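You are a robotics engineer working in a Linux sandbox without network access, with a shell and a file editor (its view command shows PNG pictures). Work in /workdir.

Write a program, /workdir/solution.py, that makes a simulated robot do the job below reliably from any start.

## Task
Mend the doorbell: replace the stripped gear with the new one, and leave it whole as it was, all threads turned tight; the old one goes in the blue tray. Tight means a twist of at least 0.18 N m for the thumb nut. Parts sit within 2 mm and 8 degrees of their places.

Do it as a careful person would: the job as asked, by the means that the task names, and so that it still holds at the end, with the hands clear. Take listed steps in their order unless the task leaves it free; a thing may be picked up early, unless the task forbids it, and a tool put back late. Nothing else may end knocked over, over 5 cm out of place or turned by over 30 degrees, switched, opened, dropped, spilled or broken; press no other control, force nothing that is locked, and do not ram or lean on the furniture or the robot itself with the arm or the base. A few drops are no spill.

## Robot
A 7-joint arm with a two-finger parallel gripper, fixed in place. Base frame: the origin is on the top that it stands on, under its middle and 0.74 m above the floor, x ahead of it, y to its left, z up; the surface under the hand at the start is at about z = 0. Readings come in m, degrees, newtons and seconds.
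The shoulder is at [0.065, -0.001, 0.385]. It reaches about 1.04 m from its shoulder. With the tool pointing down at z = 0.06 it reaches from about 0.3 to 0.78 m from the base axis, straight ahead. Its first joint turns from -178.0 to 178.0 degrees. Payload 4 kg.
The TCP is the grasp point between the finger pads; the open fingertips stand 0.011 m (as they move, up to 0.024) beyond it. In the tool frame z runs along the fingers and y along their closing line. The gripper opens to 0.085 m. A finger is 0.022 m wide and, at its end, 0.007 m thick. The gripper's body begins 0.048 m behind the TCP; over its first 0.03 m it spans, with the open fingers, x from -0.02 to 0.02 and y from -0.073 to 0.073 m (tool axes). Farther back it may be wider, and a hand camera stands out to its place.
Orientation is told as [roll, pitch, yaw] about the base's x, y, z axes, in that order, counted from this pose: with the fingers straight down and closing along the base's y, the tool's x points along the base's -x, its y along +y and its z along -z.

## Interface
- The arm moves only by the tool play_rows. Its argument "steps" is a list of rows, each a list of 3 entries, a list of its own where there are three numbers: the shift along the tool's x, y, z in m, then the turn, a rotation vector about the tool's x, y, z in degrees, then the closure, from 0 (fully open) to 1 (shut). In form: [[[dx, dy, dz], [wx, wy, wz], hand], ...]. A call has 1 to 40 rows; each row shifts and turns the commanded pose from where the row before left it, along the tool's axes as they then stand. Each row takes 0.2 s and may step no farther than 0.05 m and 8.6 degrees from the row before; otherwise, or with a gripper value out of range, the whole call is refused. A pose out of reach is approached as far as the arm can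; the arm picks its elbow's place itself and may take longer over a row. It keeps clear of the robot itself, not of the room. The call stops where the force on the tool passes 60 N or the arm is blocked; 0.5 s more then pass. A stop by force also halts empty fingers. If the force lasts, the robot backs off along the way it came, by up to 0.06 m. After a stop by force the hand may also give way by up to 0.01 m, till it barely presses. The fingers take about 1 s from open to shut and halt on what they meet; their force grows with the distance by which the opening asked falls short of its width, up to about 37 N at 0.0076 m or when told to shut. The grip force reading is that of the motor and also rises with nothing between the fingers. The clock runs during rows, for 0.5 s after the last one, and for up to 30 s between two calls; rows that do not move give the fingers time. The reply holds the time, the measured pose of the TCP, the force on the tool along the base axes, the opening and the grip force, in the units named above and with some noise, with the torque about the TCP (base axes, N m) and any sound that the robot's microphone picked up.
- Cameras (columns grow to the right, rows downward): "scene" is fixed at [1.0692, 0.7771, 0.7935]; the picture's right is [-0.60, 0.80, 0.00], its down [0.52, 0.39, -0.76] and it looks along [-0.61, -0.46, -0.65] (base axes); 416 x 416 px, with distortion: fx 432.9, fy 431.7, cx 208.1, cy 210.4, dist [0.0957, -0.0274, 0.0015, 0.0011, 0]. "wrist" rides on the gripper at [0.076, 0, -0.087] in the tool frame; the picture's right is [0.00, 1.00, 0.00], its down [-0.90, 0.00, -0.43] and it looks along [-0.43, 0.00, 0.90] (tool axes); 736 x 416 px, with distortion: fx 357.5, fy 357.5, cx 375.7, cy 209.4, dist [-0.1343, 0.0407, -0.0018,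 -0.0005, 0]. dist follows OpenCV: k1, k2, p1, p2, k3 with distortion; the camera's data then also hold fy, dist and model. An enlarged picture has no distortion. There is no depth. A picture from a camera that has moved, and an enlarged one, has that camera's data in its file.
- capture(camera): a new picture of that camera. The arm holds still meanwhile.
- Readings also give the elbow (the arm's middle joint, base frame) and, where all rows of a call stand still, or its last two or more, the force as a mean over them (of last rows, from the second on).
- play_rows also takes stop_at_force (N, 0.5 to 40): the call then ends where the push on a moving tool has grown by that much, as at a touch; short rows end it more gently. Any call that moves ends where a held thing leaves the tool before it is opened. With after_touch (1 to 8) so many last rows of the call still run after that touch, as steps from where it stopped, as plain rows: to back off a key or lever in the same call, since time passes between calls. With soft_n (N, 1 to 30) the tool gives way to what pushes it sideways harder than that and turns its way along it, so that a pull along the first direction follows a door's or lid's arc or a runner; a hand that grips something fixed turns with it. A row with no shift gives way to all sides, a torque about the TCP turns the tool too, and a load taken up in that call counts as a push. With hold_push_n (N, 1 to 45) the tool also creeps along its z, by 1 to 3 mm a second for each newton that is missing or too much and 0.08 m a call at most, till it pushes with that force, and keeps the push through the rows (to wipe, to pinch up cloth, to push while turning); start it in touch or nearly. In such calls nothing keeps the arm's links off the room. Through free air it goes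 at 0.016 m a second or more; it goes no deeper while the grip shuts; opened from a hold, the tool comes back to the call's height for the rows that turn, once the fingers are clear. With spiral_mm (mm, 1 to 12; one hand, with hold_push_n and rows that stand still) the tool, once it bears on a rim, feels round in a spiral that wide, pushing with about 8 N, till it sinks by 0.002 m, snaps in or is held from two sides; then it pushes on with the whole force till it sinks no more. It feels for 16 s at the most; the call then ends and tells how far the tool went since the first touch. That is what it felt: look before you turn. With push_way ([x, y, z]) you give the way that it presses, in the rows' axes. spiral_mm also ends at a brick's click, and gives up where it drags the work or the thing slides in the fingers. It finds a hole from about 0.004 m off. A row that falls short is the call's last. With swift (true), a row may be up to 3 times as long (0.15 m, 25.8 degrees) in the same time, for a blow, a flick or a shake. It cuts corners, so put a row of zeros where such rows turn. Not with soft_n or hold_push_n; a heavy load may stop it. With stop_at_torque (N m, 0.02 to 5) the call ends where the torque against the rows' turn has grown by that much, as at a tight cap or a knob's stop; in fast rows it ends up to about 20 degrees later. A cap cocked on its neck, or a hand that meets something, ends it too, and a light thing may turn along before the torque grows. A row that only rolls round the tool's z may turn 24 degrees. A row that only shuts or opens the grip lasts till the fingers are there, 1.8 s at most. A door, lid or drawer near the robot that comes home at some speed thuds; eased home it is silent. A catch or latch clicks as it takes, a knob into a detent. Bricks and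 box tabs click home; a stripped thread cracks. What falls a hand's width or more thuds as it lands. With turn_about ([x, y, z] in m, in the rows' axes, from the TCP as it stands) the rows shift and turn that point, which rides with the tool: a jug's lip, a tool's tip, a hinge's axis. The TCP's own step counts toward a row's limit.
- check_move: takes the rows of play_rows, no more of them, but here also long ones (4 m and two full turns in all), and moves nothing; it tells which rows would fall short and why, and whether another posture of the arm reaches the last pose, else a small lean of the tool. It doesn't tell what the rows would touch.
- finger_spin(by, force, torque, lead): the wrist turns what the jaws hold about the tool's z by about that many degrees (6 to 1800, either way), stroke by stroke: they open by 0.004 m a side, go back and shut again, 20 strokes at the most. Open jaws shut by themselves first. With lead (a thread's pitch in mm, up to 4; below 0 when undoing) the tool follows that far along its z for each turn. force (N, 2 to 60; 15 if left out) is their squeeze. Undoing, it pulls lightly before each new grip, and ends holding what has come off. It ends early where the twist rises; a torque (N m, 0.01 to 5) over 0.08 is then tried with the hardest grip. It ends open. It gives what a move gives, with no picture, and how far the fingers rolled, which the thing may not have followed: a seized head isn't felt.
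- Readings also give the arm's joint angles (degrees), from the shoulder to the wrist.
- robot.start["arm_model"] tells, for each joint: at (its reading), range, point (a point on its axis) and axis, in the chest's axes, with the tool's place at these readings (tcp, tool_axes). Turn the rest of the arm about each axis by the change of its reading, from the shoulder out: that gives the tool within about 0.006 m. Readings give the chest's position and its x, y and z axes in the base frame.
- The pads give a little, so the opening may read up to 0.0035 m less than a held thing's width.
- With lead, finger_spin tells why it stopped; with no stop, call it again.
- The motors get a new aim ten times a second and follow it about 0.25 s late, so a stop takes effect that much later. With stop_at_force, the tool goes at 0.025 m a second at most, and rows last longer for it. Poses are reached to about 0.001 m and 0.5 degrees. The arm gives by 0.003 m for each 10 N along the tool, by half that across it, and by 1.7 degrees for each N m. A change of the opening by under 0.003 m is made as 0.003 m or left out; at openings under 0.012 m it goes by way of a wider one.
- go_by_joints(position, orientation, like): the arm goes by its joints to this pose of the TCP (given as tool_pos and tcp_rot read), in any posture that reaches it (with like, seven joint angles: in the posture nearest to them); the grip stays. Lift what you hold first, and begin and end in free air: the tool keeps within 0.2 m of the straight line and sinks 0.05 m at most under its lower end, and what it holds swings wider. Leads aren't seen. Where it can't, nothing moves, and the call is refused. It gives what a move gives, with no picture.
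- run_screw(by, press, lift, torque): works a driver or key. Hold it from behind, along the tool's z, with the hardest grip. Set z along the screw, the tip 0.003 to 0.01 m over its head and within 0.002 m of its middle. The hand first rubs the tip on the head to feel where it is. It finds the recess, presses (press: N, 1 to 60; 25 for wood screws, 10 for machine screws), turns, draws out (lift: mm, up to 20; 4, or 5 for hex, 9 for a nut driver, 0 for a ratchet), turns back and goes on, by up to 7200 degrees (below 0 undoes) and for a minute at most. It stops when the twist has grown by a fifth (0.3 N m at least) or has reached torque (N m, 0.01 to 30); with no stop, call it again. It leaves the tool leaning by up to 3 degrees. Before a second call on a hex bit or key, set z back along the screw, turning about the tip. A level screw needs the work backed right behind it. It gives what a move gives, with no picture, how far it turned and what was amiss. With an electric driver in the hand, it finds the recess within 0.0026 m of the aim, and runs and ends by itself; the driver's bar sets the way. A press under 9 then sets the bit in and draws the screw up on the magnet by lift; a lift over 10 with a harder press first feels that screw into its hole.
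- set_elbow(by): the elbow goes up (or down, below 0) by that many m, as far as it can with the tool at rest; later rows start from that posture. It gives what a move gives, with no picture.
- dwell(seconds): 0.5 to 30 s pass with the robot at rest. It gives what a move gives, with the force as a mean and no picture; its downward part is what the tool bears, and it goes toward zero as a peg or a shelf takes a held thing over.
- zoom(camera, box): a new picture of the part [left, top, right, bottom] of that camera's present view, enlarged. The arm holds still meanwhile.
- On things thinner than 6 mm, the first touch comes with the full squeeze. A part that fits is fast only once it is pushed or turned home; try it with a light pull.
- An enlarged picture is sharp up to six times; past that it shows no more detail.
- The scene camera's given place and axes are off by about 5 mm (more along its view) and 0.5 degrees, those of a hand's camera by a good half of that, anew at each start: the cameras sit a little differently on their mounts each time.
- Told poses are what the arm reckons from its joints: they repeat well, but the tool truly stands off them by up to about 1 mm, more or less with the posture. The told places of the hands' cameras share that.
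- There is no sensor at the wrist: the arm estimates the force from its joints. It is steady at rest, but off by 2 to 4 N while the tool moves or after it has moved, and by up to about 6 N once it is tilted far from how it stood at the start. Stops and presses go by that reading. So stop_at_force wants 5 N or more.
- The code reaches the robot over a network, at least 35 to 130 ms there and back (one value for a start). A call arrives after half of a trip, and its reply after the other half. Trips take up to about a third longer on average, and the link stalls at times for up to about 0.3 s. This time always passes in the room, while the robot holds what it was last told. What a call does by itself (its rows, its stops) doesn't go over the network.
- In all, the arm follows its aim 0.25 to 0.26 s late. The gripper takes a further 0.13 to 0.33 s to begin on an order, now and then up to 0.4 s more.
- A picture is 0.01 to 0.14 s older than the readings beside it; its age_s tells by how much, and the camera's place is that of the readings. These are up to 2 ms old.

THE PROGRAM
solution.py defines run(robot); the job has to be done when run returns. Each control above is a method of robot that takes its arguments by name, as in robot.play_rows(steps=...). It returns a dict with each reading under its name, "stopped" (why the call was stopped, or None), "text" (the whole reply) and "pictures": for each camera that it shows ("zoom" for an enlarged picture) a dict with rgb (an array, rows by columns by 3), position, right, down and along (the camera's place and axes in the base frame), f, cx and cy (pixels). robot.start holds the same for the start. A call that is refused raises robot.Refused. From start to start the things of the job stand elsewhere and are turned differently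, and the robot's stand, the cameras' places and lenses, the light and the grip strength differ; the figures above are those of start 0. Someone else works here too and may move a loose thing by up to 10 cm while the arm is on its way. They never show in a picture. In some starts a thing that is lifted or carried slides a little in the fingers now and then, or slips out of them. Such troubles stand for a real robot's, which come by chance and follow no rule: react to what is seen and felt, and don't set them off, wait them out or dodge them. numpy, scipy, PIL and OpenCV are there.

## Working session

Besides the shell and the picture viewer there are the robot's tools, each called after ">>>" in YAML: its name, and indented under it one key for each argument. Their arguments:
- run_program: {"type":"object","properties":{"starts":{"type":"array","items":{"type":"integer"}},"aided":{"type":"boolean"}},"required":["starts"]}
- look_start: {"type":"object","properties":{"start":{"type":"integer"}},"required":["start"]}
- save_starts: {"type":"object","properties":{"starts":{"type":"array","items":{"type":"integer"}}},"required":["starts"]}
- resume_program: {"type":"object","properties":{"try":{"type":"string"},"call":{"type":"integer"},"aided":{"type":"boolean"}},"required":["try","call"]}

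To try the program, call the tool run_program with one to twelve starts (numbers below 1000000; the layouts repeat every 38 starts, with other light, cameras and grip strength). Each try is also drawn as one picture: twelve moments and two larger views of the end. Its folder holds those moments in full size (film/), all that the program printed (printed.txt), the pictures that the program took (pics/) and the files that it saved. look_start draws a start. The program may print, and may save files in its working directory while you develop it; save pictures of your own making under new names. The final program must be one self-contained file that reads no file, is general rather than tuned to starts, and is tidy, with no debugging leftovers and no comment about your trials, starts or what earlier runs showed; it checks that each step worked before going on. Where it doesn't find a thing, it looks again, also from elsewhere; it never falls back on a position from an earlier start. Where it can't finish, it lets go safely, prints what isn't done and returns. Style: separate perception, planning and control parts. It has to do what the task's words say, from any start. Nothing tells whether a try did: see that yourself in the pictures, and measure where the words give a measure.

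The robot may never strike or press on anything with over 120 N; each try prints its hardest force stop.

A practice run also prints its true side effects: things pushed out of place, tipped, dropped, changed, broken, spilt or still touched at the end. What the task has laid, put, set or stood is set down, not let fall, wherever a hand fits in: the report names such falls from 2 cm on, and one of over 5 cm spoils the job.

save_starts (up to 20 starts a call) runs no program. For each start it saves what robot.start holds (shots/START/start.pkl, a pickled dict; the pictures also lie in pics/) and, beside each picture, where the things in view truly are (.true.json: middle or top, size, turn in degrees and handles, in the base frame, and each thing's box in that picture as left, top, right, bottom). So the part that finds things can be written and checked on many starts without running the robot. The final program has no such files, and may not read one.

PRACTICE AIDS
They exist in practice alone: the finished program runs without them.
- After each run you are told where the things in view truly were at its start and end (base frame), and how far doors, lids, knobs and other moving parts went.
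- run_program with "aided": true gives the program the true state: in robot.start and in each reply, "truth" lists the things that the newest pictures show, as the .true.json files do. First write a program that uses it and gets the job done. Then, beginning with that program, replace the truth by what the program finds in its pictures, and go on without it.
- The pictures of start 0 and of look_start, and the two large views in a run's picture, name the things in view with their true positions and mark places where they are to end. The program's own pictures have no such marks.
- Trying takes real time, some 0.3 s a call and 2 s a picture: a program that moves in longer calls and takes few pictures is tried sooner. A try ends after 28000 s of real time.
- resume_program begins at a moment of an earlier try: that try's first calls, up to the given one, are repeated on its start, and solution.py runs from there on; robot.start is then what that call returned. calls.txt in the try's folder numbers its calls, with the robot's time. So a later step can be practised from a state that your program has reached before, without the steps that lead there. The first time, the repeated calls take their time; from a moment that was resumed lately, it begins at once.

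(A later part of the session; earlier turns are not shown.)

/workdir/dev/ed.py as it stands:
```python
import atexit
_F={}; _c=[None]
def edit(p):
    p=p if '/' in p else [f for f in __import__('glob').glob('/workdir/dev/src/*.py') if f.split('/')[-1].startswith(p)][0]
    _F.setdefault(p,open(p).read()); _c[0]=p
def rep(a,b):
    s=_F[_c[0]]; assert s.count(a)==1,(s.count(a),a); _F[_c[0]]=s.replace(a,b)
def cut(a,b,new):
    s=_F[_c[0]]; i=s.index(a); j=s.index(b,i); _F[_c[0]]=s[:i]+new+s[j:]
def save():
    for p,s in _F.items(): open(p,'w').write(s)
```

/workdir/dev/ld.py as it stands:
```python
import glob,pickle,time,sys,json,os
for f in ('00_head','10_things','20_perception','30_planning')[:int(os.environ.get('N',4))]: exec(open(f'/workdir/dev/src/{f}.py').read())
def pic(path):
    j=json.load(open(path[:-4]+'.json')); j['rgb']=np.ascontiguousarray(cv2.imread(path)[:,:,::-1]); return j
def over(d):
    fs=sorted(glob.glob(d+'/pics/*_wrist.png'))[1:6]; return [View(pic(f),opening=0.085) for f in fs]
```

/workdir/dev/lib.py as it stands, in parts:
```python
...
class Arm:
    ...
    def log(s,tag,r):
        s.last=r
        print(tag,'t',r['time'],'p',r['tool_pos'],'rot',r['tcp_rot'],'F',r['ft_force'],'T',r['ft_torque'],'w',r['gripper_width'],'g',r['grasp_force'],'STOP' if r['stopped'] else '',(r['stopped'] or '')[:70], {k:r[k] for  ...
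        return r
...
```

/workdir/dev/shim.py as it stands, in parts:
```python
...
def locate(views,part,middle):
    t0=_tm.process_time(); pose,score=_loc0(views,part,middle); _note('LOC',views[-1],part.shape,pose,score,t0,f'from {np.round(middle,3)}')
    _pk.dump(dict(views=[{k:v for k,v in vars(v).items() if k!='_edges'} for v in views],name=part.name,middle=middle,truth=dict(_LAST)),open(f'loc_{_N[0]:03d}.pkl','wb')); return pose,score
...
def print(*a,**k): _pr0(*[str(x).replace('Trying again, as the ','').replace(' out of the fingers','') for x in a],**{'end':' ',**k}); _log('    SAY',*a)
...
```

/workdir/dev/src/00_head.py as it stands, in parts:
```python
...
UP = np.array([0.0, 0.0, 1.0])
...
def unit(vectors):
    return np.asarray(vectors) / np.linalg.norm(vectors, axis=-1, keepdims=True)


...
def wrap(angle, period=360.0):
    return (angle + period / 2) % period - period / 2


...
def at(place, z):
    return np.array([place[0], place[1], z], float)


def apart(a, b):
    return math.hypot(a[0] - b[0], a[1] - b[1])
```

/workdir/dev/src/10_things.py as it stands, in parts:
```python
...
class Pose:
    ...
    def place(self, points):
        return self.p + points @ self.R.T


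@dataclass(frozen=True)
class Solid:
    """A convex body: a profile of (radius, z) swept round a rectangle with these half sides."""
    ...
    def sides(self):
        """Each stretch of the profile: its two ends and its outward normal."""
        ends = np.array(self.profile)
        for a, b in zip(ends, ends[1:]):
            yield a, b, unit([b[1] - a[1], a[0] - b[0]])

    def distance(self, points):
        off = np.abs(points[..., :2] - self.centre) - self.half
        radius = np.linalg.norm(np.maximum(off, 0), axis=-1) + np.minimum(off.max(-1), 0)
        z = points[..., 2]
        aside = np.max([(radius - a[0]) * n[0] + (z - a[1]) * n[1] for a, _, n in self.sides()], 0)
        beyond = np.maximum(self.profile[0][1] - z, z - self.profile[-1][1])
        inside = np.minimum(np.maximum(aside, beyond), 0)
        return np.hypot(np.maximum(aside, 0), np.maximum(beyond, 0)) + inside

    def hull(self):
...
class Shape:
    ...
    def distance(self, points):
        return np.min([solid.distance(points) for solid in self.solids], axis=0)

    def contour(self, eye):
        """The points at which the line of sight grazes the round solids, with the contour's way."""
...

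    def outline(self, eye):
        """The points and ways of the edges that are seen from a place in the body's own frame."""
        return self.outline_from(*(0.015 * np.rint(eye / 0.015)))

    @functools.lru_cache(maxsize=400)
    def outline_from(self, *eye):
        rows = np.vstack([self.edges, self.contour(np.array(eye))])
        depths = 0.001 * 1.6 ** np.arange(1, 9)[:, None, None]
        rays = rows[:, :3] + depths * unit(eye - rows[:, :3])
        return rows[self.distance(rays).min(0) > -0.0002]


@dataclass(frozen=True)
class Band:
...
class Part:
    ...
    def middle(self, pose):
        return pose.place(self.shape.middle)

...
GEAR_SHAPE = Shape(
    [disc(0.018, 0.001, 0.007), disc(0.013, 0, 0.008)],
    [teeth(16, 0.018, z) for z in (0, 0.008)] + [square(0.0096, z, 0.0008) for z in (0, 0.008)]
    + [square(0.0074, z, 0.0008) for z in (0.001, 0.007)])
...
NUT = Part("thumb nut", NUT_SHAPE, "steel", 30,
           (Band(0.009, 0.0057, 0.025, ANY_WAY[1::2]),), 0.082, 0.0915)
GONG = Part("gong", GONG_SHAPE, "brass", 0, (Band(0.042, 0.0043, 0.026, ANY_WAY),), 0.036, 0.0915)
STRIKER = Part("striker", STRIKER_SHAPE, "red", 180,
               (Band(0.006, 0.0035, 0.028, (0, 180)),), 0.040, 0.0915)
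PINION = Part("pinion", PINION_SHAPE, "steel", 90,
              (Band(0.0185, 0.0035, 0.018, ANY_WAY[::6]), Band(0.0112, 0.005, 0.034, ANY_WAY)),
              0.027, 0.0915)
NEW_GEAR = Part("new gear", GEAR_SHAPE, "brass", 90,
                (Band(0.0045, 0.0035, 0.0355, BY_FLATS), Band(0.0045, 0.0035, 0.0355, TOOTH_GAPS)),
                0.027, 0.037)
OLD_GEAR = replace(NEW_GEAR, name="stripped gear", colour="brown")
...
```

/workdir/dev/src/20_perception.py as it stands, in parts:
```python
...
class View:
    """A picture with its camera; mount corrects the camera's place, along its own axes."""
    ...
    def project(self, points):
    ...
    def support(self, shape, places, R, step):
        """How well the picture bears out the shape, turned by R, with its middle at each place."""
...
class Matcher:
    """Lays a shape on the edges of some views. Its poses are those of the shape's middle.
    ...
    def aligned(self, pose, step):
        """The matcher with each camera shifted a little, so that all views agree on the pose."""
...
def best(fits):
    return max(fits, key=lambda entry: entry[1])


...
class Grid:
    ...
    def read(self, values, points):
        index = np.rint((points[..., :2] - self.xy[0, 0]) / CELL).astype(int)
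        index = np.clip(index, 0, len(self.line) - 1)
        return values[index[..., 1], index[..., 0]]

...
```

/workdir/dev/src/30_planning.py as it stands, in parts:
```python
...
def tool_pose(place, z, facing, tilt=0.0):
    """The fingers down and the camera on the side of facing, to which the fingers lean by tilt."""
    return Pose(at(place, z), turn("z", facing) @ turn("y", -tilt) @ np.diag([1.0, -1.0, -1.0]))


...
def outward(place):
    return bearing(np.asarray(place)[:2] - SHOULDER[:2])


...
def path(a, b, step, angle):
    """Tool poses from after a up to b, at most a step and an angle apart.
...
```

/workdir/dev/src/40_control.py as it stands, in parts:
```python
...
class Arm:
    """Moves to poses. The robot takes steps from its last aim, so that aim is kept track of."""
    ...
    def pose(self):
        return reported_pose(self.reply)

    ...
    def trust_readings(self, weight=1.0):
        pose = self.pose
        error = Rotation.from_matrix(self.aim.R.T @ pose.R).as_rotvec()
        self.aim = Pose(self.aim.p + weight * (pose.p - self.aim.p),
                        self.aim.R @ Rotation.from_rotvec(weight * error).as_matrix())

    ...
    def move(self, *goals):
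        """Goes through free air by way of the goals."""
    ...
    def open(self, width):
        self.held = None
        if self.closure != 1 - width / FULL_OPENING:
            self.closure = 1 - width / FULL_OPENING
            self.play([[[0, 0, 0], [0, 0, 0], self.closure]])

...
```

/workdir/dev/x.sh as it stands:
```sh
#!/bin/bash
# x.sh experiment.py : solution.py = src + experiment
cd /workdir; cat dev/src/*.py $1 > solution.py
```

```bash
cd /workdir && cat > /tmp/e.py <<'E'
exec(open('/workdir/dev/ed.py').read())
edit('10')
cut("    def outline(self, eye):","@dataclass(frozen=True)\nclass Band",'''    def outline(self, eye):
        """The points and ways of the edges that are seen from a place in the body's own frame."""
        return self.outline_from(*(0.015 * np.rint(eye / 0.015)))

    @functools.lru_cache(maxsize=1500)
    def outline_from(self, *eye):
        rows = np.vstack([self.edges, self.contour(np.array(eye))])
        depths = 0.001 * 1.6 ** np.arange(1, 9)[:, None, None]
        rays = rows[:, :3] + depths * unit(eye - rows[:, :3])
        return np.float32(rows[self.distance(rays).min(0) > -0.0002])


''')
cut("        off = np.abs(points[..., :2] - self.centre)","        aside = np.max([(radius",'''        x, y = (np.abs(points[..., i] - self.centre[i]) - self.half[i] for i in (0, 1))
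        radius = outside(x, y)
        z = points[..., 2]
''')
rep('''        beyond = np.maximum(self.profile[0][1] - z, z - self.profile[-1][1])
        inside = np.minimum(np.maximum(aside, beyond), 0)
        return np.hypot(np.maximum(aside, 0), np.maximum(beyond, 0)) + inside
''','''        return outside(aside, np.maximum(self.profile[0][1] - z, z - self.profile[-1][1]))
''')
rep('''        radius = outside(x, y)
        z = points[..., 2]
''','''        radius, z = outside(x, y), points[..., 2]
''')
rep('''@dataclass(frozen=True)
class Solid:''','''def outside(a, b):
    """The signed distance from a square corner, given how far beyond each of its sides."""
    return np.sqrt(np.maximum(a, 0) ** 2 + np.maximum(b, 0) ** 2) + np.minimum(np.maximum(a, b), 0)


@dataclass(frozen=True)
class Solid:''')
save()
E
python /tmp/e.py;  OMP_NUM_THREADS=1 OPENBLAS_NUM_THREADS=1 python dev/t_mem.py | tail -8; cat dev/t_loc.py
```

```text
2.91484578
gong 4.0s edges [5, 5, 5] (416, 736, 3) 189540 kB peak 205812 kB anon 132380 kB thr 2
pinion 7.2s edges [5, 5, 5] (416, 736, 3) 214796 kB peak 214796 kB anon 157636 kB thr 2
pinion 7.3s edges [7, 6, 7] (416, 736, 3) 228372 kB peak 228372 kB anon 171212 kB thr 2
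pinion 7.6s edges [6, 6, 6] (416, 736, 3) 224696 kB peak 228220 kB anon 167536 kB thr 2
pinion 7.2s edges [5, 4, 4] (416, 736, 3) 224704 kB peak 228220 kB anon 167544 kB thr 2
striker 13.0 235684 kB peak 235684 kB anon 178524 kB thr 2
grasps 242876 kB peak 242876 kB anon 185716 kB thr 2
import sys; sys.path.insert(0,'dev')
from ld import *
from multiprocessing import Pool
cv2.setNumThreads(1)
P={p.name:p for p in (NUT,GONG,STRIKER,PINION,NEW_GEAR,OLD_GEAR)}
def draw(V,part,pose,size=200):
    im=V.rgb[:,:,::-1].copy(); rows=part.shape.outline((V.origin-pose.p)@pose.R)
    for u,v in V.project(pose.place(rows[:,:3])): cv2.circle(im,(int(round(u)),int(round(v))),1,(0,255,0),-1)
    u=int(np.clip(V.project(part.middle(pose))[0],208,528)); return cv2.resize(im[:,u-208:u+208],(size,size),interpolation=cv2.INTER_AREA)
def one(f):
    d=pickle.load(open(f,'rb')); t=d['t']; part=P[d['name']]
    if not t or len(d['close'])<2: return None
    V=[View(p,d['mount']) for p in d['close']]; rng=np.random.default_rng(len(f)+int(f[-5])); c=np.array(t['centre'])+rng.uniform(-0.007,0.007,3)
    t0=time.time(); pose,score=locate(V,part,c); e=np.linalg.norm(part.middle(pose)-t['centre'])*1e3
    tl=t['tilt'] if part.shape is not GEAR_SHAPE else min(t['tilt'],180-t['tilt'])
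    im=draw(V[0],part,pose); cv2.putText(im,f"{f[14:16]}/{f[-5]} {score:.2f} {pose.lean:.0f}/{tl}",(2,14),0,0.5,(0,255,255),1)
    return f[14:16]+'/'+f[-5],part.name.split()[-1],len(V),score,e,pose.lean,tl,time.time()-t0,im
if __name__=='__main__':
    fs=sorted(glob.glob(sys.argv[1]+'/drop_*.pkl'))
    if len(sys.argv)>2: fs=[f for f in fs if sys.argv[2] in pickle.load(open(f,'rb'))['name']]
    rs=[r for r in Pool(2).map(one,fs,1) if r]; rs.sort(key=lambda r:r[1]); bad=[r for r in rs if r[4]>3.5 or abs(r[5]-r[6])>4]
    for n in sorted({r[1] for r in rs}):
        q=[r for r in rs if r[1]==n and not any(r is b for b in bad)]; print(n,len(q),'ok; scores',' '.join(f'{r[3]:.2f}' for r in sorted(q,key=lambda r:r[3])),'cpu %.0f'%max(r[7] for r in rs if r[1]==n))
    for r in bad: print('BAD %s %s v%d s%.3f e%.1f lean %.0f/%d'%r[:7])
    ims=[r[8] for r in bad+[r for r in rs if r[6]>5 and not any(r is b for b in bad)]][:18]; ims+=[0*ims[0]]*(-len(ims)%6)
    cv2.imwrite('dev/a.png',np.vstack([np.hstack(ims[i:i+6]) for i in range(0,len(ims),6)]))
```

```bash
cd /workdir && cat > dev/t_ins.py <<'E'
import sys; sys.path.insert(0,'dev')
from ld import *
from multiprocessing import Pool
cv2.setNumThreads(1)
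P={p.name:p for p in (NUT,GONG,STRIKER,PINION,NEW_GEAR,OLD_GEAR)}
TN={'striker':'red striker','gong':'brass gong','pinion':'steel pinion'}
def load(f):
    d=pickle.load(open(f,'rb')); vs=[]
    for v in d['views']:
        o=View.__new__(View); o.__dict__.update(v); o._edges={}; vs.append(o)
    return d,vs,P[d['name']],d['truth'].get(TN.get(d['name'],d['name']))
def draw(V,part,pose,size=260):
    im=V.rgb[:,:,::-1].copy(); rows=part.shape.outline((V.origin-pose.p)@pose.R)
    for u,v in V.project(pose.place(rows[:,:3])): cv2.circle(im,(int(round(u)),int(round(v))),1,(0,255,0),-1)
    u=int(np.clip(V.project(part.middle(pose))[0],208,528)); return cv2.resize(im[:,u-208:u+208],(size,size),interpolation=cv2.INTER_AREA)
def one(f):
    d,vs,part,t=load(f); point=d['middle']-0.022*UP
    t0=time.process_time(); pose,score=best(locate(vs,part,point+r*UP) for r in (0.005,0.022))
    return dict(f=f,name=part.name,p=pose.p,R=pose.R,score=score,t=t,point=point,cpu=time.process_time()-t0)
if __name__=='__main__':
    fs=sorted(glob.glob(sys.argv[1]+'/loc_*.pkl'))
    rs=Pool(2).map(one,fs,1); pickle.dump(rs,open('/tmp/ins.pkl','wb'))
E
ls runs/025*/loc_*.pkl | wc -l; (OMP_NUM_THREADS=1 OPENBLAS_NUM_THREADS=1 N=3 nohup python dev/t_ins.py 'runs/025_*' > /tmp/ins.log 2>&1 &); python - <<'E'
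import sys; sys.path.insert(0,'dev'); import os; os.environ['N']='3'
from t_ins import *
ims=[]
for f in sorted(glob.glob('runs/025_start2[89]/loc_*.pkl')):
    d,vs,part,t=load(f)
    if part is PINION and apart(t['centre'],d['middle'])<0.03 and t['tilt']>10 and t['tilt']<170:
        print(f,d['middle'],t['centre'],t['tilt'],t['yaw']); ims.append(np.hstack([cv2.resize(v.rgb[:,:,::-1],None,fx=.6,fy=.6) for v in vs]))
cv2.imwrite('dev/a.png',np.vstack(ims))
E
```

```text
115
runs/025_start28/loc_293.pkl [ 0.5558 -0.1901  0.0335] [0.537, -0.183, 0.036] 90 62.0
runs/025_start28/loc_315.pkl [ 0.55252258 -0.1896672   0.0335    ] [0.537, -0.183, 0.036] 90 62.0
runs/025_start28/loc_371.pkl [ 0.54766898 -0.18670984  0.0525    ] [0.537, -0.183, 0.036] 90 62.0
```

View /workdir/dev/a.png

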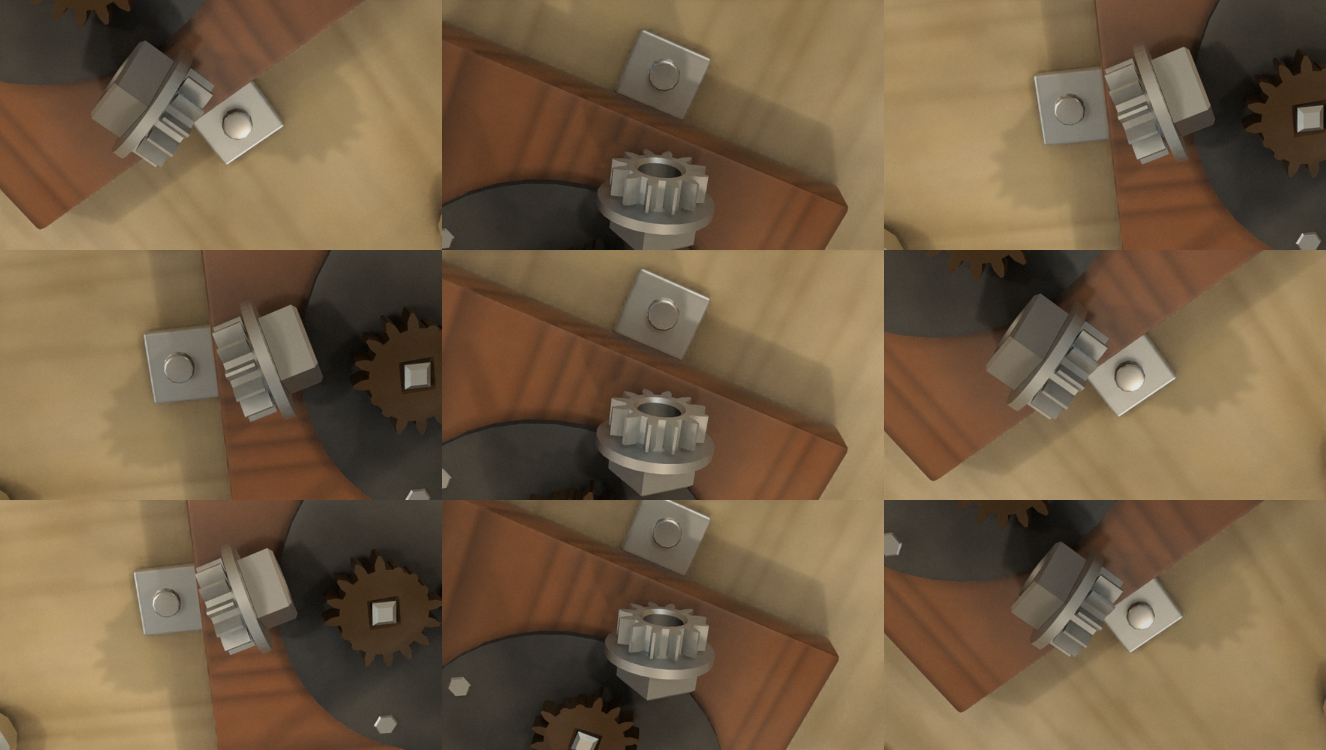

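```bash
cd /workdir && sed -n 506,535p runs/025_start28/log.txt | grep "FIT\|GRASP\|TRUE" | cut -c1-170; sed -n 394,425p runs/025_start29/log.txt | grep -v zoom | cut -c1-170; sleep 500; cat /tmp/ins.log; ls -la /tmp/ins.pkl
```

```text
    GRASP pinion lean 90 band 1 grip 315 plain False tilt 31 rest [-40.  20.] wt -12 cpu 0.1
    FIT pinion [ 0.5463 -0.1902  0.0359] yaw 60.3 lean 90.3 score 0.076 d [-1.6 -3.   0. ] cpu 0.1 ERR [-0.7 -1.5 -0.1] yaw -1.7 truetilt 90
        TRUE steel pinion (0.536, -0.184, 0.036) 61.0 90 0.012
    FIT pinion [ 0.5473 -0.1896  0.0359] yaw 60.3 lean 90.3 score 0.147 d [1.  0.7 0. ] cpu 0.1 ERR [ 1.3  0.2 -0.1] yaw -0.7 truetilt 90
        TRUE steel pinion (0.536, -0.185, 0.107) 61.0 90 0.083
        TRUE steel pinion (0.581, -0.037, 0.073) -3.0 19 0.054
    FIT pinion [ 0.5837 -0.039   0.062 ] yaw -8.2 lean 20.0 score 0.172 d [-0.5  1.   0. ] cpu 0.8 ERR [ 0.7  1.3 -0.2] yaw -5.2 truetilt 19
    FIT pinion [ 0.5836 -0.039   0.062 ] yaw -8.4 lean 19.8 score 0.171 d [-0.  0.  0.] cpu 0.0 ERR [ 0.6  1.4 -0.2] yaw -5.4 truetilt 19
        TRUE steel pinion (0.582, -0.038, 0.073) -3.0 19 0.054
        TRUE steel pinion (0.582, -0.037, 0.016) -4.0 10 0.0
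        TRUE steel pinion (0.582, -0.038, 0.012) -4.0 0 0.0
    FIT pinion [ 5.826e-01 -3.770e-02  5.000e-04] yaw -3.5 lean 0.0 score 0.185 d [ 0.4 -2.3  0.5] cpu 0.2 ERR [0.6 0.3 0. ] yaw 0.5 truetilt 0
    GRASP pinion lean 0 band 0 grip 0 plain True tilt 0 rest [0. 0.] wt 1 cpu 0.0
    LOC pinion [ 0.6488 -0.1711  0.0238] yaw 45.6 lean 179.7 score 0.174 from [ 0.651 -0.17   0.016] cpu 10.1 ERR [-1.1 -1.1  0.3] yaw 14.6 truetilt 180
    LOC pinion [ 0.6487 -0.1691  0.0281] yaw -43.6 lean 178.3 score 0.115 from [ 0.651 -0.17   0.034] cpu 9.8 ERR [-1.   1.2  4.6] yaw 15.4 truetilt 180
    GRASP pinion lean 180 band 1 grip 150 plain False tilt 40 rest [60. 80.] wt 91 cpu 0.1
264 find/travel/_move/move steps=32 t 483.9 [0.6632, -0.1173, 0.0876] [0.6, -40.1, -104.7] F [-2.3, -0.4, 2.0] Tz 0.1 w 0.0848 j3 -14 j7 46  
265 <genexpr>/pick_up/find/open steps=1 t 485.3 [0.6619, -0.1172, 0.0874] [0.6, -40.1, -104.7] F [-1.9, -0.7, 1.5] Tz 0.1 w 0.048 j3 -14 j7 46  
    FIT pinion [ 0.6494 -0.1723  0.0231] yaw 31.6 lean 179.7 score 0.167 d [ 0.6 -1.1  0. ] cpu 0.1 ERR [-0.5 -2.3 -0.4] yaw 0.6 truetilt 180
267 pick/settle/_move/move steps=2 t 486.6 [0.6749, -0.1241, 0.0879] [0.4, -39.8, -118.7] F [-1.7, -1.2, 1.1] Tz -0.03 w 0.048 j3 -13 j7 49  
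268 pick_up/pick/_feel/feel steps=18 stop_at_forc=8 t 490.7 [0.6534, -0.1637, 0.0341] [0.5, -39.9, -118.7] F [-3.2, -0.1, 1.4] Tz 0.25 w 0.048 j3 -12 j7 45  
269 <genexpr>/pick_up/pick/shut steps=1 t 492.6 [0.6534, -0.1635, 0.0341] [0.5, -39.9, -118.7] F [-3.1, -0.2, 1.6] Tz 0.21 w 0.0336 j3 -12 j7 45  
    FIT pinion [ 0.6489 -0.1727  0.0231] yaw 33.6 lean 179.7 score 0.130 d [-0.5 -0.4  0. ] cpu 0.1 ERR [-1.1 -2.7 -0.4] yaw 2.6 truetilt 180
271 pick_up/pick/_feel/feel steps=15 stop_at_forc=12 t 496.4 [0.6536, -0.1638, 0.0923] [0.5, -39.9, -118.7] F [-3.2, -1.1, -0.4] Tz -0.11 w 0.0336 j3 -12 j7 47  
        TRUE steel pinion (0.65, -0.17, 0.07) -59.0 180 0.058
272 set_down/travel/_move/move steps=31 t 503.9 [0.7045, -0.2464, 0.0815] [-0.7, 60.2, 105.8] F [-2.6, 2.4, 2.5] Tz 0.11 w 0.0336 j3 66 j7 -83  
        TRUE steel pinion (0.711, -0.269, 0.078) -157.0 80 0.053
    FIT pinion [ 0.708  -0.2593  0.0748] yaw 162.6 lean 80.0 score 0.137 d [ 0.1 -0.7  1.4] cpu 0.7 ERR [ 0.2 -1.2 -1.2] yaw -40.4 truetilt 80
    FIT pinion [ 0.7079 -0.2593  0.075 ] yaw 162.8 lean 79.8 score 0.137 d [-0.   0.   0.2] cpu 0.0 ERR [ 0.2 -1.1 -1. ] yaw -40.2 truetilt 80
274 park/set_down/_move/move steps=1 t 505.5 [0.7038, -0.2463, 0.0809] [0.2, 59.8, 106.5] F [-2.3, 2.1, 2.8] Tz 0.07 w 0.0336 j3 66 j7 -82  
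        TRUE steel pinion (0.71, -0.268, 0.077) -158.0 80 0.052
275 park/set_down/_feel/feel steps=18 stop_at_forc=6 t 509.7 [0.7039, -0.2469, 0.0212] [0.1, 60.1, 106.4] F [-2.3, 1.8, 3.9] Tz 0.02 w 0.0336 j3 66 j7 -88 STOP stopped in
        TRUE steel pinion (0.71, -0.269, 0.018) -157.0 80 -0.007
276 set_down/release/let_go/open steps=1 t 510.9 [0.7039, -0.2467, 0.0211] [0.1, 60.1, 106.4] F [-2.2, 2.0, 3.6] Tz 0.03 w 0.0474 j3 66 j7 -88  
        TRUE steel pinion (0.709, -0.265, 0.016) -149.0 68 -0.009
277 release/rise/_move/move steps=3 t 512.0 [0.6751, -0.1491, 0.0793] [0.0, 60.1, 106.4] F [-0.7, 2.0, 2.5] Tz -0.23 w 0.0474 j3 66 j7 -87  
    FIT pinion [ 0.7096 -0.2667  0.007 ] yaw 161.3 lean 0.0 score 0.030 d [-0.9  4.   7. ] cpu 0.2 ERR [ 0.6 -1.7  2.5] yaw 40.3 truetilt 68
279 guesses/search/look_round/open steps=1 t 513.6 [0.6749, -0.1493, 0.0793] [0.1, 60.1, 106.4] F [-1.1, 1.8, 2.8] Tz -0.15 w 0.0851 j3 66 j7 -88  
280 stances/travel/_move/move steps=19 t 518.2 [0.6753, -0.1494, 0.1698] [0.2, 0.2, 22.3] F [-2.7, -0.9, 0.4] Tz 0.08 w 0.0851 j3 55 j7 -118  
281 capture guesses/search/look_round/wide
282 stances/travel/_move/move steps=9 t 520.6 [0.6754, -0.1501, 0.1695] [0.1, -0.2, 94.4] F [-2.1, -0.1, 1.4] Tz 0.09 w 0.0851 j3 42 j7 -51  ls: cannot access '/tmp/ins.pkl': No such file or directory
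```

```bash
cd /workdir && cat > dev/j7.py <<'E'
import re,sys,math
last=None
for l in open(f'runs/{sys.argv[1]}/log.txt'):
    m=re.match(r'(\d+) (\S+).* t \S+ \[(.*?)\] \[(.*?)\] F.* j3 (\S+) j7 (\S+)',l)
    if not m: continue
    p=eval(m[3]); r=eval(m[4]); wt=(r[2]+180-math.degrees(math.atan2(p[1],p[0]-0.06))+180)%360-180
    key=(round(int(m[5])/12),round((int(m[6])-wt)/25),round(r[1]/10))
    if key!=last and int(sys.argv[2])<=int(m[1])<=int(sys.argv[3]): print(m[1],m[2][-28:],[round(x,2) for x in p],'pitch',round(r[1]),'roll',round(r[0]),'wt',round(wt),'j3',m[5],'j7',m[6])
    last=key
E
python dev/j7.py 025_start34 80 176; echo; python dev/j7.py 025_start29 255 320;  ls -la /tmp/ins.pkl
```

```text
81 _aside/take_off/unscrew/roll [0.53, -0.09, 0.12] pitch 0 roll 0 wt 125 j3 -45 j7 84
92 stances/travel/_move/move [0.46, -0.22, 0.17] pitch 0 roll 0 wt 72 j3 -32 j7 44
94 stances/travel/_move/move [0.46, -0.22, 0.17] pitch 0 roll 0 wt 0 j3 -14 j7 -12
96 stances/travel/_move/move [0.46, -0.22, 0.17] pitch 0 roll 0 wt -72 j3 6 j7 -67
98 stances/travel/_move/move [0.46, -0.22, 0.17] pitch 0 roll 0 wt -144 j3 27 j7 -122
100 stances/travel/_move/move [0.4, -0.13, 0.15] pitch 0 roll 0 wt -120 j3 16 j7 -102
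102 stances/travel/_move/move [0.4, -0.14, 0.15] pitch 0 roll 0 wt 0 j3 -16 j7 -18
104 stances/travel/_move/move [0.4, -0.13, 0.15] pitch 0 roll 0 wt 120 j3 -48 j7 70
106 find/travel/_move/move [0.41, -0.17, 0.09] pitch -21 roll 6 wt -81 j3 -10 j7 -55
114 set_down/travel/_move/move [0.67, -0.2, 0.08] pitch 60 roll 0 wt 45 j3 23 j7 -26
121 find/travel/_move/move [0.68, -0.19, 0.08] pitch 0 roll 0 wt 14 j3 62 j7 -137
130 set_down/travel/_move/move [0.46, -0.22, 0.09] pitch 0 roll 0 wt 25 j3 61 j7 -98
140 find/travel/_move/move [0.53, -0.09, 0.13] pitch 0 roll 0 wt -5 j3 66 j7 -133
143 pick_up/pick/_feel/feel [0.53, -0.09, 0.1] pitch 0 roll 0 wt -5 j3 64 j7 -131
146 pick_up/pick/_feel/feel [0.53, -0.09, 0.16] pitch 0 roll 0 wt -5 j3 69 j7 -135
147 set_down/travel/_move/move [0.7, -0.2, 0.12] pitch 0 roll 0 wt 1 j3 64 j7 -155
154 irst_sight/travel/_move/move [0.53, -0.09, 0.13] pitch 0 roll 0 wt 0 j3 65 j7 -129
162 pick_up/pick/_feel/feel [0.53, -0.09, 0.07] pitch 0 roll 0 wt 56 j3 50 j7 -74
165 pick_up/pick/_feel/feel [0.53, -0.09, 0.13] pitch 0 roll 0 wt 56 j3 55 j7 -79
166 set_down/travel/_move/move [0.59, -0.25, 0.13] pitch 0 roll 0 wt 70 j3 54 j7 -77
167 set_down/travel/_move/move [0.6, -0.25, 0.14] pitch 53 roll 0 wt 70 j3 27 j7 -35
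173 stances/travel/_move/move [0.59, -0.25, 0.17] pitch 0 roll 0 wt 144 j3 42 j7 -10
175 stances/travel/_move/move [0.6, -0.25, 0.17] pitch 0 roll 0 wt 72 j3 57 j7 -76

256 stances/travel/_move/move [0.62, -0.14, 0.17] pitch 0 roll 0 wt 144 j3 -47 j7 115
258 stances/travel/_move/move [0.65, -0.17, 0.15] pitch 0 roll 0 wt 120 j3 -40 j7 98
260 stances/travel/_move/move [0.65, -0.17, 0.15] pitch 0 roll 0 wt 0 j3 -14 j7 -8
262 stances/travel/_move/move [0.65, -0.17, 0.15] pitch 0 roll 0 wt -120 j3 15 j7 -111
264 find/travel/_move/move [0.66, -0.12, 0.09] pitch -40 roll 1 wt 86 j3 -14 j7 46
267 pick/settle/_move/move [0.67, -0.12, 0.09] pitch -40 roll 0 wt 73 j3 -13 j7 49
272 set_down/travel/_move/move [0.7, -0.25, 0.08] pitch 60 roll -1 wt -53 j3 66 j7 -83
280 stances/travel/_move/move [0.68, -0.15, 0.17] pitch 0 roll 0 wt -144 j3 55 j7 -118
282 stances/travel/_move/move [0.68, -0.15, 0.17] pitch 0 roll 0 wt -72 j3 42 j7 -51
284 stances/travel/_move/move [0.68, -0.15, 0.17] pitch 0 roll 0 wt 0 j3 27 j7 14
286 stances/travel/_move/move [0.68, -0.15, 0.17] pitch 0 roll 0 wt 72 j3 11 j7 78
288 stances/travel/_move/move [0.68, -0.15, 0.17] pitch 0 roll 0 wt 144 j3 -5 j7 142
292 stances/travel/_move/move [0.41, -0.07, 0.18] pitch 0 roll 0 wt 0 j3 34 j7 29
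294 stances/travel/_move/move [0.41, -0.07, 0.21] pitch 0 roll 0 wt -120 j3 71 j7 -69
296 stances/travel/_move/move [0.65, 0.12, 0.15] pitch 0 roll 0 wt -120 j3 56 j7 -89
298 stances/travel/_move/move [0.65, 0.12, 0.15] pitch 0 roll 0 wt 0 j3 32 j7 20
300 stances/travel/_move/move [0.65, 0.12, 0.15] pitch 0 roll 0 wt 120 j3 3 j7 122ls: cannot access '/tmp/ins.pkl': No such file or directory
```

```bash
cd /workdir && ls -la /tmp/ins.pkl; cat > dev/x4.py <<'E'
def run(robot):
    arm=Arm(robot)
    def show(t):
        r=arm.reply; print(t,r['time'],r['tool_pos'],r['tcp_rot'],[round(a) for a in r['joint angles']],r['elbow'],r['stopped'])
    P=np.array([0.56,-0.05]); o=outward(P)
    arm.move(tool_pose(P,0.36,o)); show('up')
    def restore(t):
        like=[o,20,0,90,0,70,0]
        try:
            arm.reply=robot.go_by_joints(position=at(P,0.36).tolist(),orientation=[0,0,wrap(o+180)],like=like); arm.trust_readings(); show(t); print('   ',arm.reply['text'][:300].replace('\n',' | '))
        except robot.Refused as e: print(t,'REFUSED',e)
    def mv(*a):
        try: arm.move(*a)
        except Mishap as e: print(e)
    Q=np.array([0.68,-0.05])
    mv(tool_pose(Q,0.3,o+80),tool_pose(Q,0.3,o+80,60)); show('tilt')
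    arm.reply=robot.set_elbow(by=0.3); show('elbow tilted')
    mv(tool_pose(Q,0.3,o,60)); show('round')
    mv(tool_pose(P,0.36,o)); show('back')
    arm.reply=robot.set_elbow(by=0.3); show('elbow'); print('   ',arm.reply['text'][:200].replace('\n',' | '))
    restore('joints')
    mv(tool_pose(P,0.36,o+140)); show('wt140')
    arm.reply=robot.set_elbow(by=0.3); show('elbow')
    mv(tool_pose(P,0.36,o)); show('wt0')
    restore('joints')
    mv(tool_pose(Q,0.3,o+50),tool_pose(Q,0.3,o+50,60)); show('tilt50')
    mv(tool_pose(Q,0.3,o+50)); show('untilt')
    mv(tool_pose(Q,0.3,o+15),tool_pose(Q,0.3,o+15,60)); show('tilt15')
    mv(tool_pose(Q,0.3,o+15)); show('untilt')
E
dev/x.sh dev/x4.py
```

```text
ls: cannot access '/tmp/ins.pkl': No such file or directory
```

>>> run_program:
  starts: [34]

```text
start 34: the program ran to its end; ended at 56 s after 15 calls; force stops 0; side effects: none; picture: runs/026_start34/film.png
truly, at the start (base frame, m): new gear middle [0.688, -0.074, 0.004], turned -66.0 degrees; brass gong middle [0.53, -0.092, 0.059], turned 135.0 degrees; thumb nut middle [0.53, -0.092, 0.094], turned 135.0 degrees; scrap top [0.354, 0.056, 0.004], turned 131.0 degrees; blue tray middle [0.354, 0.056, 0.013], turned 131.0 degrees; leaflet middle [0.267, -0.285, 0.133], turned 128.0 degrees
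truly, at the end (base frame, m): new gear middle [0.688, -0.074, 0.004], turned -66.0 degrees; brass gong middle [0.53, -0.092, 0.059], turned 135.0 degrees; thumb nut middle [0.53, -0.092, 0.094], turned 135.0 degrees; scrap top [0.354, 0.056, 0.004], turned 131.0 degrees
.4 [0.6804, -0.0499, 0.2997] [0.0, 59.8, -105.6] [-46, 64, -41, 61, -25, 72, 106] [0.3179, -0.2741, 0.5719] None
elbow tilted 11.3 [0.68, -0.0502, 0.2996] [0.0, 60.1, -105.7] [-33, 58, -9, 62, -51, 82, 120] [0.3552, -0.2008, 0.608] None
round 14.8 [0.68, -0.0503, 0.2987] [-0.7, 59.9, 173.6] [6, 33, 14, 124, -174, 36, 168] [0.2871, 0.0181, 0.739] None
back 17.6 [0.5597, -0.0507, 0.3603] [0.1, 0.1, 174.4] [-23, 31, -29, 77, -165, -76, 168] [0.2569, -0.09, 0.7459] None
elbow 18.9 [0.5598, -0.0498, 0.3598] [0.0, 0.0, 174.4] [-16, 30, -17, 77, -171, -75, 173] [0.2571, -0.0631, 0.7519] None
    time: 18.9 | tool_pos: [0.5598, -0.0498, 0.3598] | tcp_rot: [0.0, 0.0, 174.4] | ft_force: [2.6, 0.5, -1.9] | ft_torque: [-0.12, 0.49, -0.16] | gripper_width: 0.0851 | grasp_force: 0.1 | joint angles: [-16.1, 29.6, 
joints 31.9 [0.5599, -0.0496, 0.3598] [0.0, 0.2, 174.2] [0, 28, 10, 78, -5, 74, 4] [0.26, -0.0051, 0.7551] None
    time: 31.9 | tool_pos: [0.5599, -0.0496, 0.3598] | tcp_rot: [0.0, 0.2, 174.2] | ft_force: [2.7, -0.9, -0.4] | ft_torque: [0.12, 0.31, -0.02] | gripper_width: 0.0851 | grasp_force: 0.0 | joint angles: [0.0, 28.2, 9.5, 78.0, -4.7, 74.0, 3.8] | elbow: [0.26, -0.0051, 0.7551] | chest position: [0.0, 0.0, 0.3847] | chest ax
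wt140 36.1 [0.5597, -0.0496, 0.3596] [-0.1, 0.0, -45.7] [-20, 30, -23, 77, 12, 75, 130] [0.2572, -0.0771, 0.7489] None
elbow 37.5 [0.5598, -0.0498, 0.3597] [-0.1, 0.0, -45.8] [-12, 29, -10, 77, 5, 74, 136] [0.258, -0.047, 0.7532] None
wt0 41.8 [0.5597, -0.0498, 0.3603] [-0.1, -0.4, 174.4] [7, 29, 22, 78, -11, 76, 9] [0.267, 0.0209, 0.7511] None
joints 43.3 [0.5599, -0.05, 0.3601] [0.1, 0.0, 174.5] [-1, 28, 8, 78, -4, 74, 4] [0.2598, -0.008, 0.755] None
    time: 43.3 | tool_pos: [0.5599, -0.05, 0.3601] | tcp_rot: [0.1, 0.0, 174.5] | ft_force: [0.5, 0.4, -2.4] | ft_torque: [-0.11, 0.0, 0.01] | gripper_width: 0.0851 | grasp_force: 0.0 | joint angles: [-0.8, 28.3, 8.2, 77.6, -4.0, 74.3, 3.6] | elbow: [0.2598, -0.008, 0.755] | chest position: [0.0, 0.0, 0.3847] | chest axes:
tilt50 47.1 [0.6805, -0.0506, 0.3003] [0.3, 60.0, -135.9] [-59, 56, -52, 96, -39, 26, 108] [0.231, -0.2981, 0.627] None
untilt 49.3 [0.6796, -0.0509, 0.3008] [-0.3, 0.0, -135.9] [-6, 48, -3, 52, 2, 80, 48] [0.371, -0.0379, 0.665] None
tilt15 53.0 [0.6799, -0.0495, 0.2998] [-0.7, 59.8, -171.4] [-49, 45, -50, 120, -6, -28, 41] [0.2481, -0.225, 0.6862] None
untilt 55.5 [0.6807, -0.05, 0.3013] [0.1, 0.1, -170.8] [-2, 48, 6, 52, -5, 80, 16] [0.3721, -0.017, 0.6661] None
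```

```bash
cd /workdir; for i in $(seq 50); do [ -f /tmp/ins.pkl ] && break; sleep 10; done; cat /tmp/ins.log; cat > dev/t_ins2.py <<'E'
import sys; sys.path.insert(0,'dev'); import os; os.environ['N']='3'
from t_ins import *
rs=pickle.load(open('/tmp/ins.pkl','rb')); out=[]
for r in rs:
    d,vs,part,t=load(r['f']); pose=Pose(r['p'],r['R']); mid=part.middle(pose)
    near=apart(t['centre'],r['point'])<0.025 and t['centre'][2]>-0.01
    tl=t['tilt'] if part.shape is not GEAR_SHAPE else min(t['tilt'],180-t['tilt'])
    ok=near and np.linalg.norm(mid-t['centre'])<0.0045 and abs(pose.lean-tl)<8
    m=Matcher(vs,part.shape,UP,True,True,()).aligned(Pose(mid,pose.R),0.0002)
    per=[float(v.support(part.shape,mid[None],pose.R,0.0002)[0]) for v in m.views]
    n=np.mean([len(part.shape.outline((v.origin-pose.p)@pose.R)) for v in vs])
    out.append((part.name,'OK' if ok else 'MISS' if near else 'false',r['score'],min(per),n,pose.lean,tl,r['f'][14:]))
for o in sorted(out,key=lambda o:(o[0],o[1],o[2])):
    if o[1]!='false' or o[2]>0.06: print('%-13s %-5s %.3f min %.3f n %3d lean %3.0f/%3d %s'%o)
E
python dev/t_ins2.py
```

```text
gong          OK    0.121 min 0.110 n 216 lean   0/  0 32/loc_123.pkl
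gong          OK    0.141 min 0.105 n 216 lean   3/  0 28/loc_122.pkl
gong          OK    0.142 min 0.106 n 217 lean   1/  0 26/loc_137.pkl
gong          OK    0.150 min 0.136 n 224 lean  11/ 11 37/loc_136.pkl
gong          OK    0.156 min 0.126 n 217 lean   1/  0 35/loc_137.pkl
gong          OK    0.174 min 0.161 n 223 lean  21/ 21 22/loc_140.pkl
gong          OK    0.178 min 0.140 n 216 lean   1/  0 36/loc_522.pkl
gong          OK    0.189 min 0.170 n 196 lean  12/ 12 36/loc_153.pkl
gong          OK    0.190 min 0.154 n 196 lean  12/ 11 36/loc_554.pkl
gong          OK    0.194 min 0.159 n 218 lean   6/  5 30/loc_123.pkl
new gear      OK    0.222 min 0.195 n 187 lean   1/  0 32/loc_032.pkl
new gear      OK    0.242 min 0.209 n 187 lean   1/  0 29/loc_032.pkl
new gear      OK    0.255 min 0.200 n 187 lean   1/  0 22/loc_032.pkl
new gear      OK    0.258 min 0.238 n 187 lean   0/  0 28/loc_032.pkl
new gear      OK    0.259 min 0.217 n 187 lean   1/  0 26/loc_032.pkl
new gear      OK    0.276 min 0.230 n 187 lean   1/  0 21/loc_032.pkl
new gear      OK    0.279 min 0.118 n 187 lean   0/  0 37/loc_032.pkl
new gear      OK    0.283 min 0.245 n 187 lean   1/  0 35/loc_032.pkl
new gear      OK    0.290 min 0.237 n 187 lean   0/  0 36/loc_032.pkl
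new gear      OK    0.297 min 0.261 n 187 lean   1/  0 34/loc_032.pkl
new gear      OK    0.315 min 0.311 n 187 lean   1/  0 25/loc_032.pkl
new gear      OK    0.315 min 0.287 n 187 lean   0/  0 30/loc_032.pkl
pinion        MISS  0.061 min 0.023 n 317 lean  94/ 90 28/loc_315.pkl
pinion        MISS  0.061 min 0.027 n 317 lean  93/ 90 28/loc_293.pkl
pinion        MISS  0.178 min 0.169 n 234 lean 179/  0 28/loc_248.pkl
pinion        MISS  0.179 min 0.167 n 234 lean 180/  0 28/loc_216.pkl
pinion        OK    0.101 min 0.089 n 317 lean  90/ 90 28/loc_371.pkl
pinion        OK    0.138 min 0.112 n 347 lean  28/ 27 32/loc_226.pkl
pinion        OK    0.157 min 0.153 n 336 lean   0/  0 26/loc_245.pkl
pinion        OK    0.174 min 0.150 n 235 lean 180/180 29/loc_263.pkl
pinion        OK    0.183 min 0.152 n 336 lean   1/  0 36/loc_297.pkl
pinion        OK    0.184 min 0.160 n 336 lean   0/  0 21/loc_299.pkl
pinion        OK    0.190 min 0.164 n 336 lean   1/  0 37/loc_262.pkl
pinion        OK    0.191 min 0.171 n 330 lean   0/  0 22/loc_229.pkl
pinion        OK    0.196 min 0.177 n 331 lean   0/  0 30/loc_236.pkl
pinion        OK    0.199 min 0.190 n 336 lean   0/  0 21/loc_218.pkl
pinion        false 0.064 min 0.000 n 319 lean 139/ 90 28/loc_349.pkl
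pinion        false 0.065 min 0.000 n 338 lean  33/ 90 28/loc_365.pkl
pinion        false 0.067 min 0.017 n 309 lean 106/ 68 29/loc_295.pkl
striker       OK    0.129 min 0.125 n 429 lean 178/180 35/loc_202.pkl
striker       OK    0.130 min 0.124 n 429 lean 178/180 35/loc_186.pkl
striker       OK    0.130 min 0.125 n 428 lean 178/180 25/loc_308.pkl
striker       OK    0.130 min 0.122 n 429 lean 179/180 35/loc_218.pkl
striker       OK    0.130 min 0.125 n 429 lean 178/180 35/loc_234.pkl
striker       OK    0.133 min 0.117 n 430 lean 179/180 25/loc_345.pkl
striker       OK    0.161 min 0.160 n 442 lean   1/  0 22/loc_331.pkl
striker       OK    0.162 min 0.153 n 435 lean   0/  0 37/loc_362.pkl
striker       OK    0.162 min 0.157 n 442 lean   2/  0 26/loc_186.pkl
striker       OK    0.185 min 0.179 n 440 lean   1/  0 36/loc_475.pkl
striker       OK    0.186 min 0.174 n 443 lean   1/  0 37/loc_200.pkl
striker       OK    0.189 min 0.173 n 430 lean   0/  0 34/loc_218.pkl
striker       OK    0.191 min 0.171 n 430 lean   1/  0 34/loc_254.pkl
striker       OK    0.192 min 0.175 n 430 lean   1/  0 34/loc_236.pkl
striker       OK    0.194 min 0.174 n 430 lean   1/  0 34/loc_200.pkl
striker       OK    0.209 min 0.198 n 443 lean  18/ 18 36/loc_217.pkl
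stripped gear OK    0.139 min 0.135 n 188 lean   1/  0 29/loc_177.pkl
stripped gear OK    0.158 min 0.152 n 187 lean   2/  0 32/loc_294.pkl
stripped gear OK    0.187 min 0.179 n 187 lean   2/  0 28/loc_532.pkl
stripped gear OK    0.188 min 0.180 n 187 lean   1/  0 28/loc_504.pkl
stripped gear OK    0.188 min 0.183 n 187 lean   0/  0 28/loc_558.pkl
stripped gear OK    0.188 min 0.185 n 187 lean   1/  0 28/loc_435.pkl
stripped gear OK    0.189 min 0.179 n 187 lean   1/  0 28/loc_586.pkl
stripped gear OK    0.190 min 0.187 n 187 lean   1/  0 28/loc_469.pkl
stripped gear OK    0.199 min 0.178 n 188 lean   1/  0 36/loc_394.pkl
stripped gear OK    0.222 min 0.208 n 187 lean   1/  0 36/loc_351.pkl
stripped gear OK    0.227 min 0.194 n 194 lean  56/ 56 25/loc_174.pkl
stripped gear OK    0.230 min 0.210 n 188 lean  54/ 54 25/loc_208.pkl
stripped gear false 0.062 min 0.022 n 198 lean  64/  0 32/loc_288.pkl
stripped gear false 0.080 min 0.000 n 208 lean  42/  0 28/loc_592.pkl
stripped gear false 0.086 min 0.000 n 204 lean  69/  0 28/loc_441.pkl
stripped gear false 0.086 min 0.000 n 208 lean  69/  0 28/loc_498.pkl
stripped gear false 0.090 min 0.000 n 198 lean  56/  0 28/loc_564.pkl
stripped gear false 0.099 min 0.000 n 198 lean  67/  0 28/loc_570.pkl
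stripped gear false 0.101 min 0.029 n 193 lean  88/  0 28/loc_526.pkl
stripped gear false 0.114 min 0.029 n 195 lean  83/  0 28/loc_538.pkl
stripped gear false 0.116 min 0.023 n 195 lean  89/  0 28/loc_463.pkl
stripped gear false 0.123 min 0.020 n 188 lean  58/  0 28/loc_598.pkl
stripped gear false 0.147 min 0.010 n 211 lean  83/ 90 30/loc_284.pkl
thumb nut     OK    0.161 min 0.150 n 201 lean  91/ 90 34/loc_105.pkl
thumb nut     OK    0.188 min 0.149 n 161 lean   0/  0 36/loc_105.pkl
thumb nut     OK    0.189 min 0.137 n 161 lean   0/  0 36/loc_614.pkl
thumb nut     OK    0.206 min 0.171 n 160 lean   1/  0 21/loc_119.pkl
thumb nut     false 0.061 min 0.000 n 218 lean 148/ 90 36/loc_686.pkl
thumb nut     false 0.064 min 0.028 n 216 lean  94/ 90 36/loc_652.pkl
thumb nut     false 0.069 min 0.000 n 223 lean 149/ 90 36/loc_714.pkl
thumb nut     false 0.070 min 0.000 n 218 lean 132/ 90 36/loc_770.pkl
thumb nut     false 0.087 min 0.000 n 220 lean  43/ 90 36/loc_736.pkl
```

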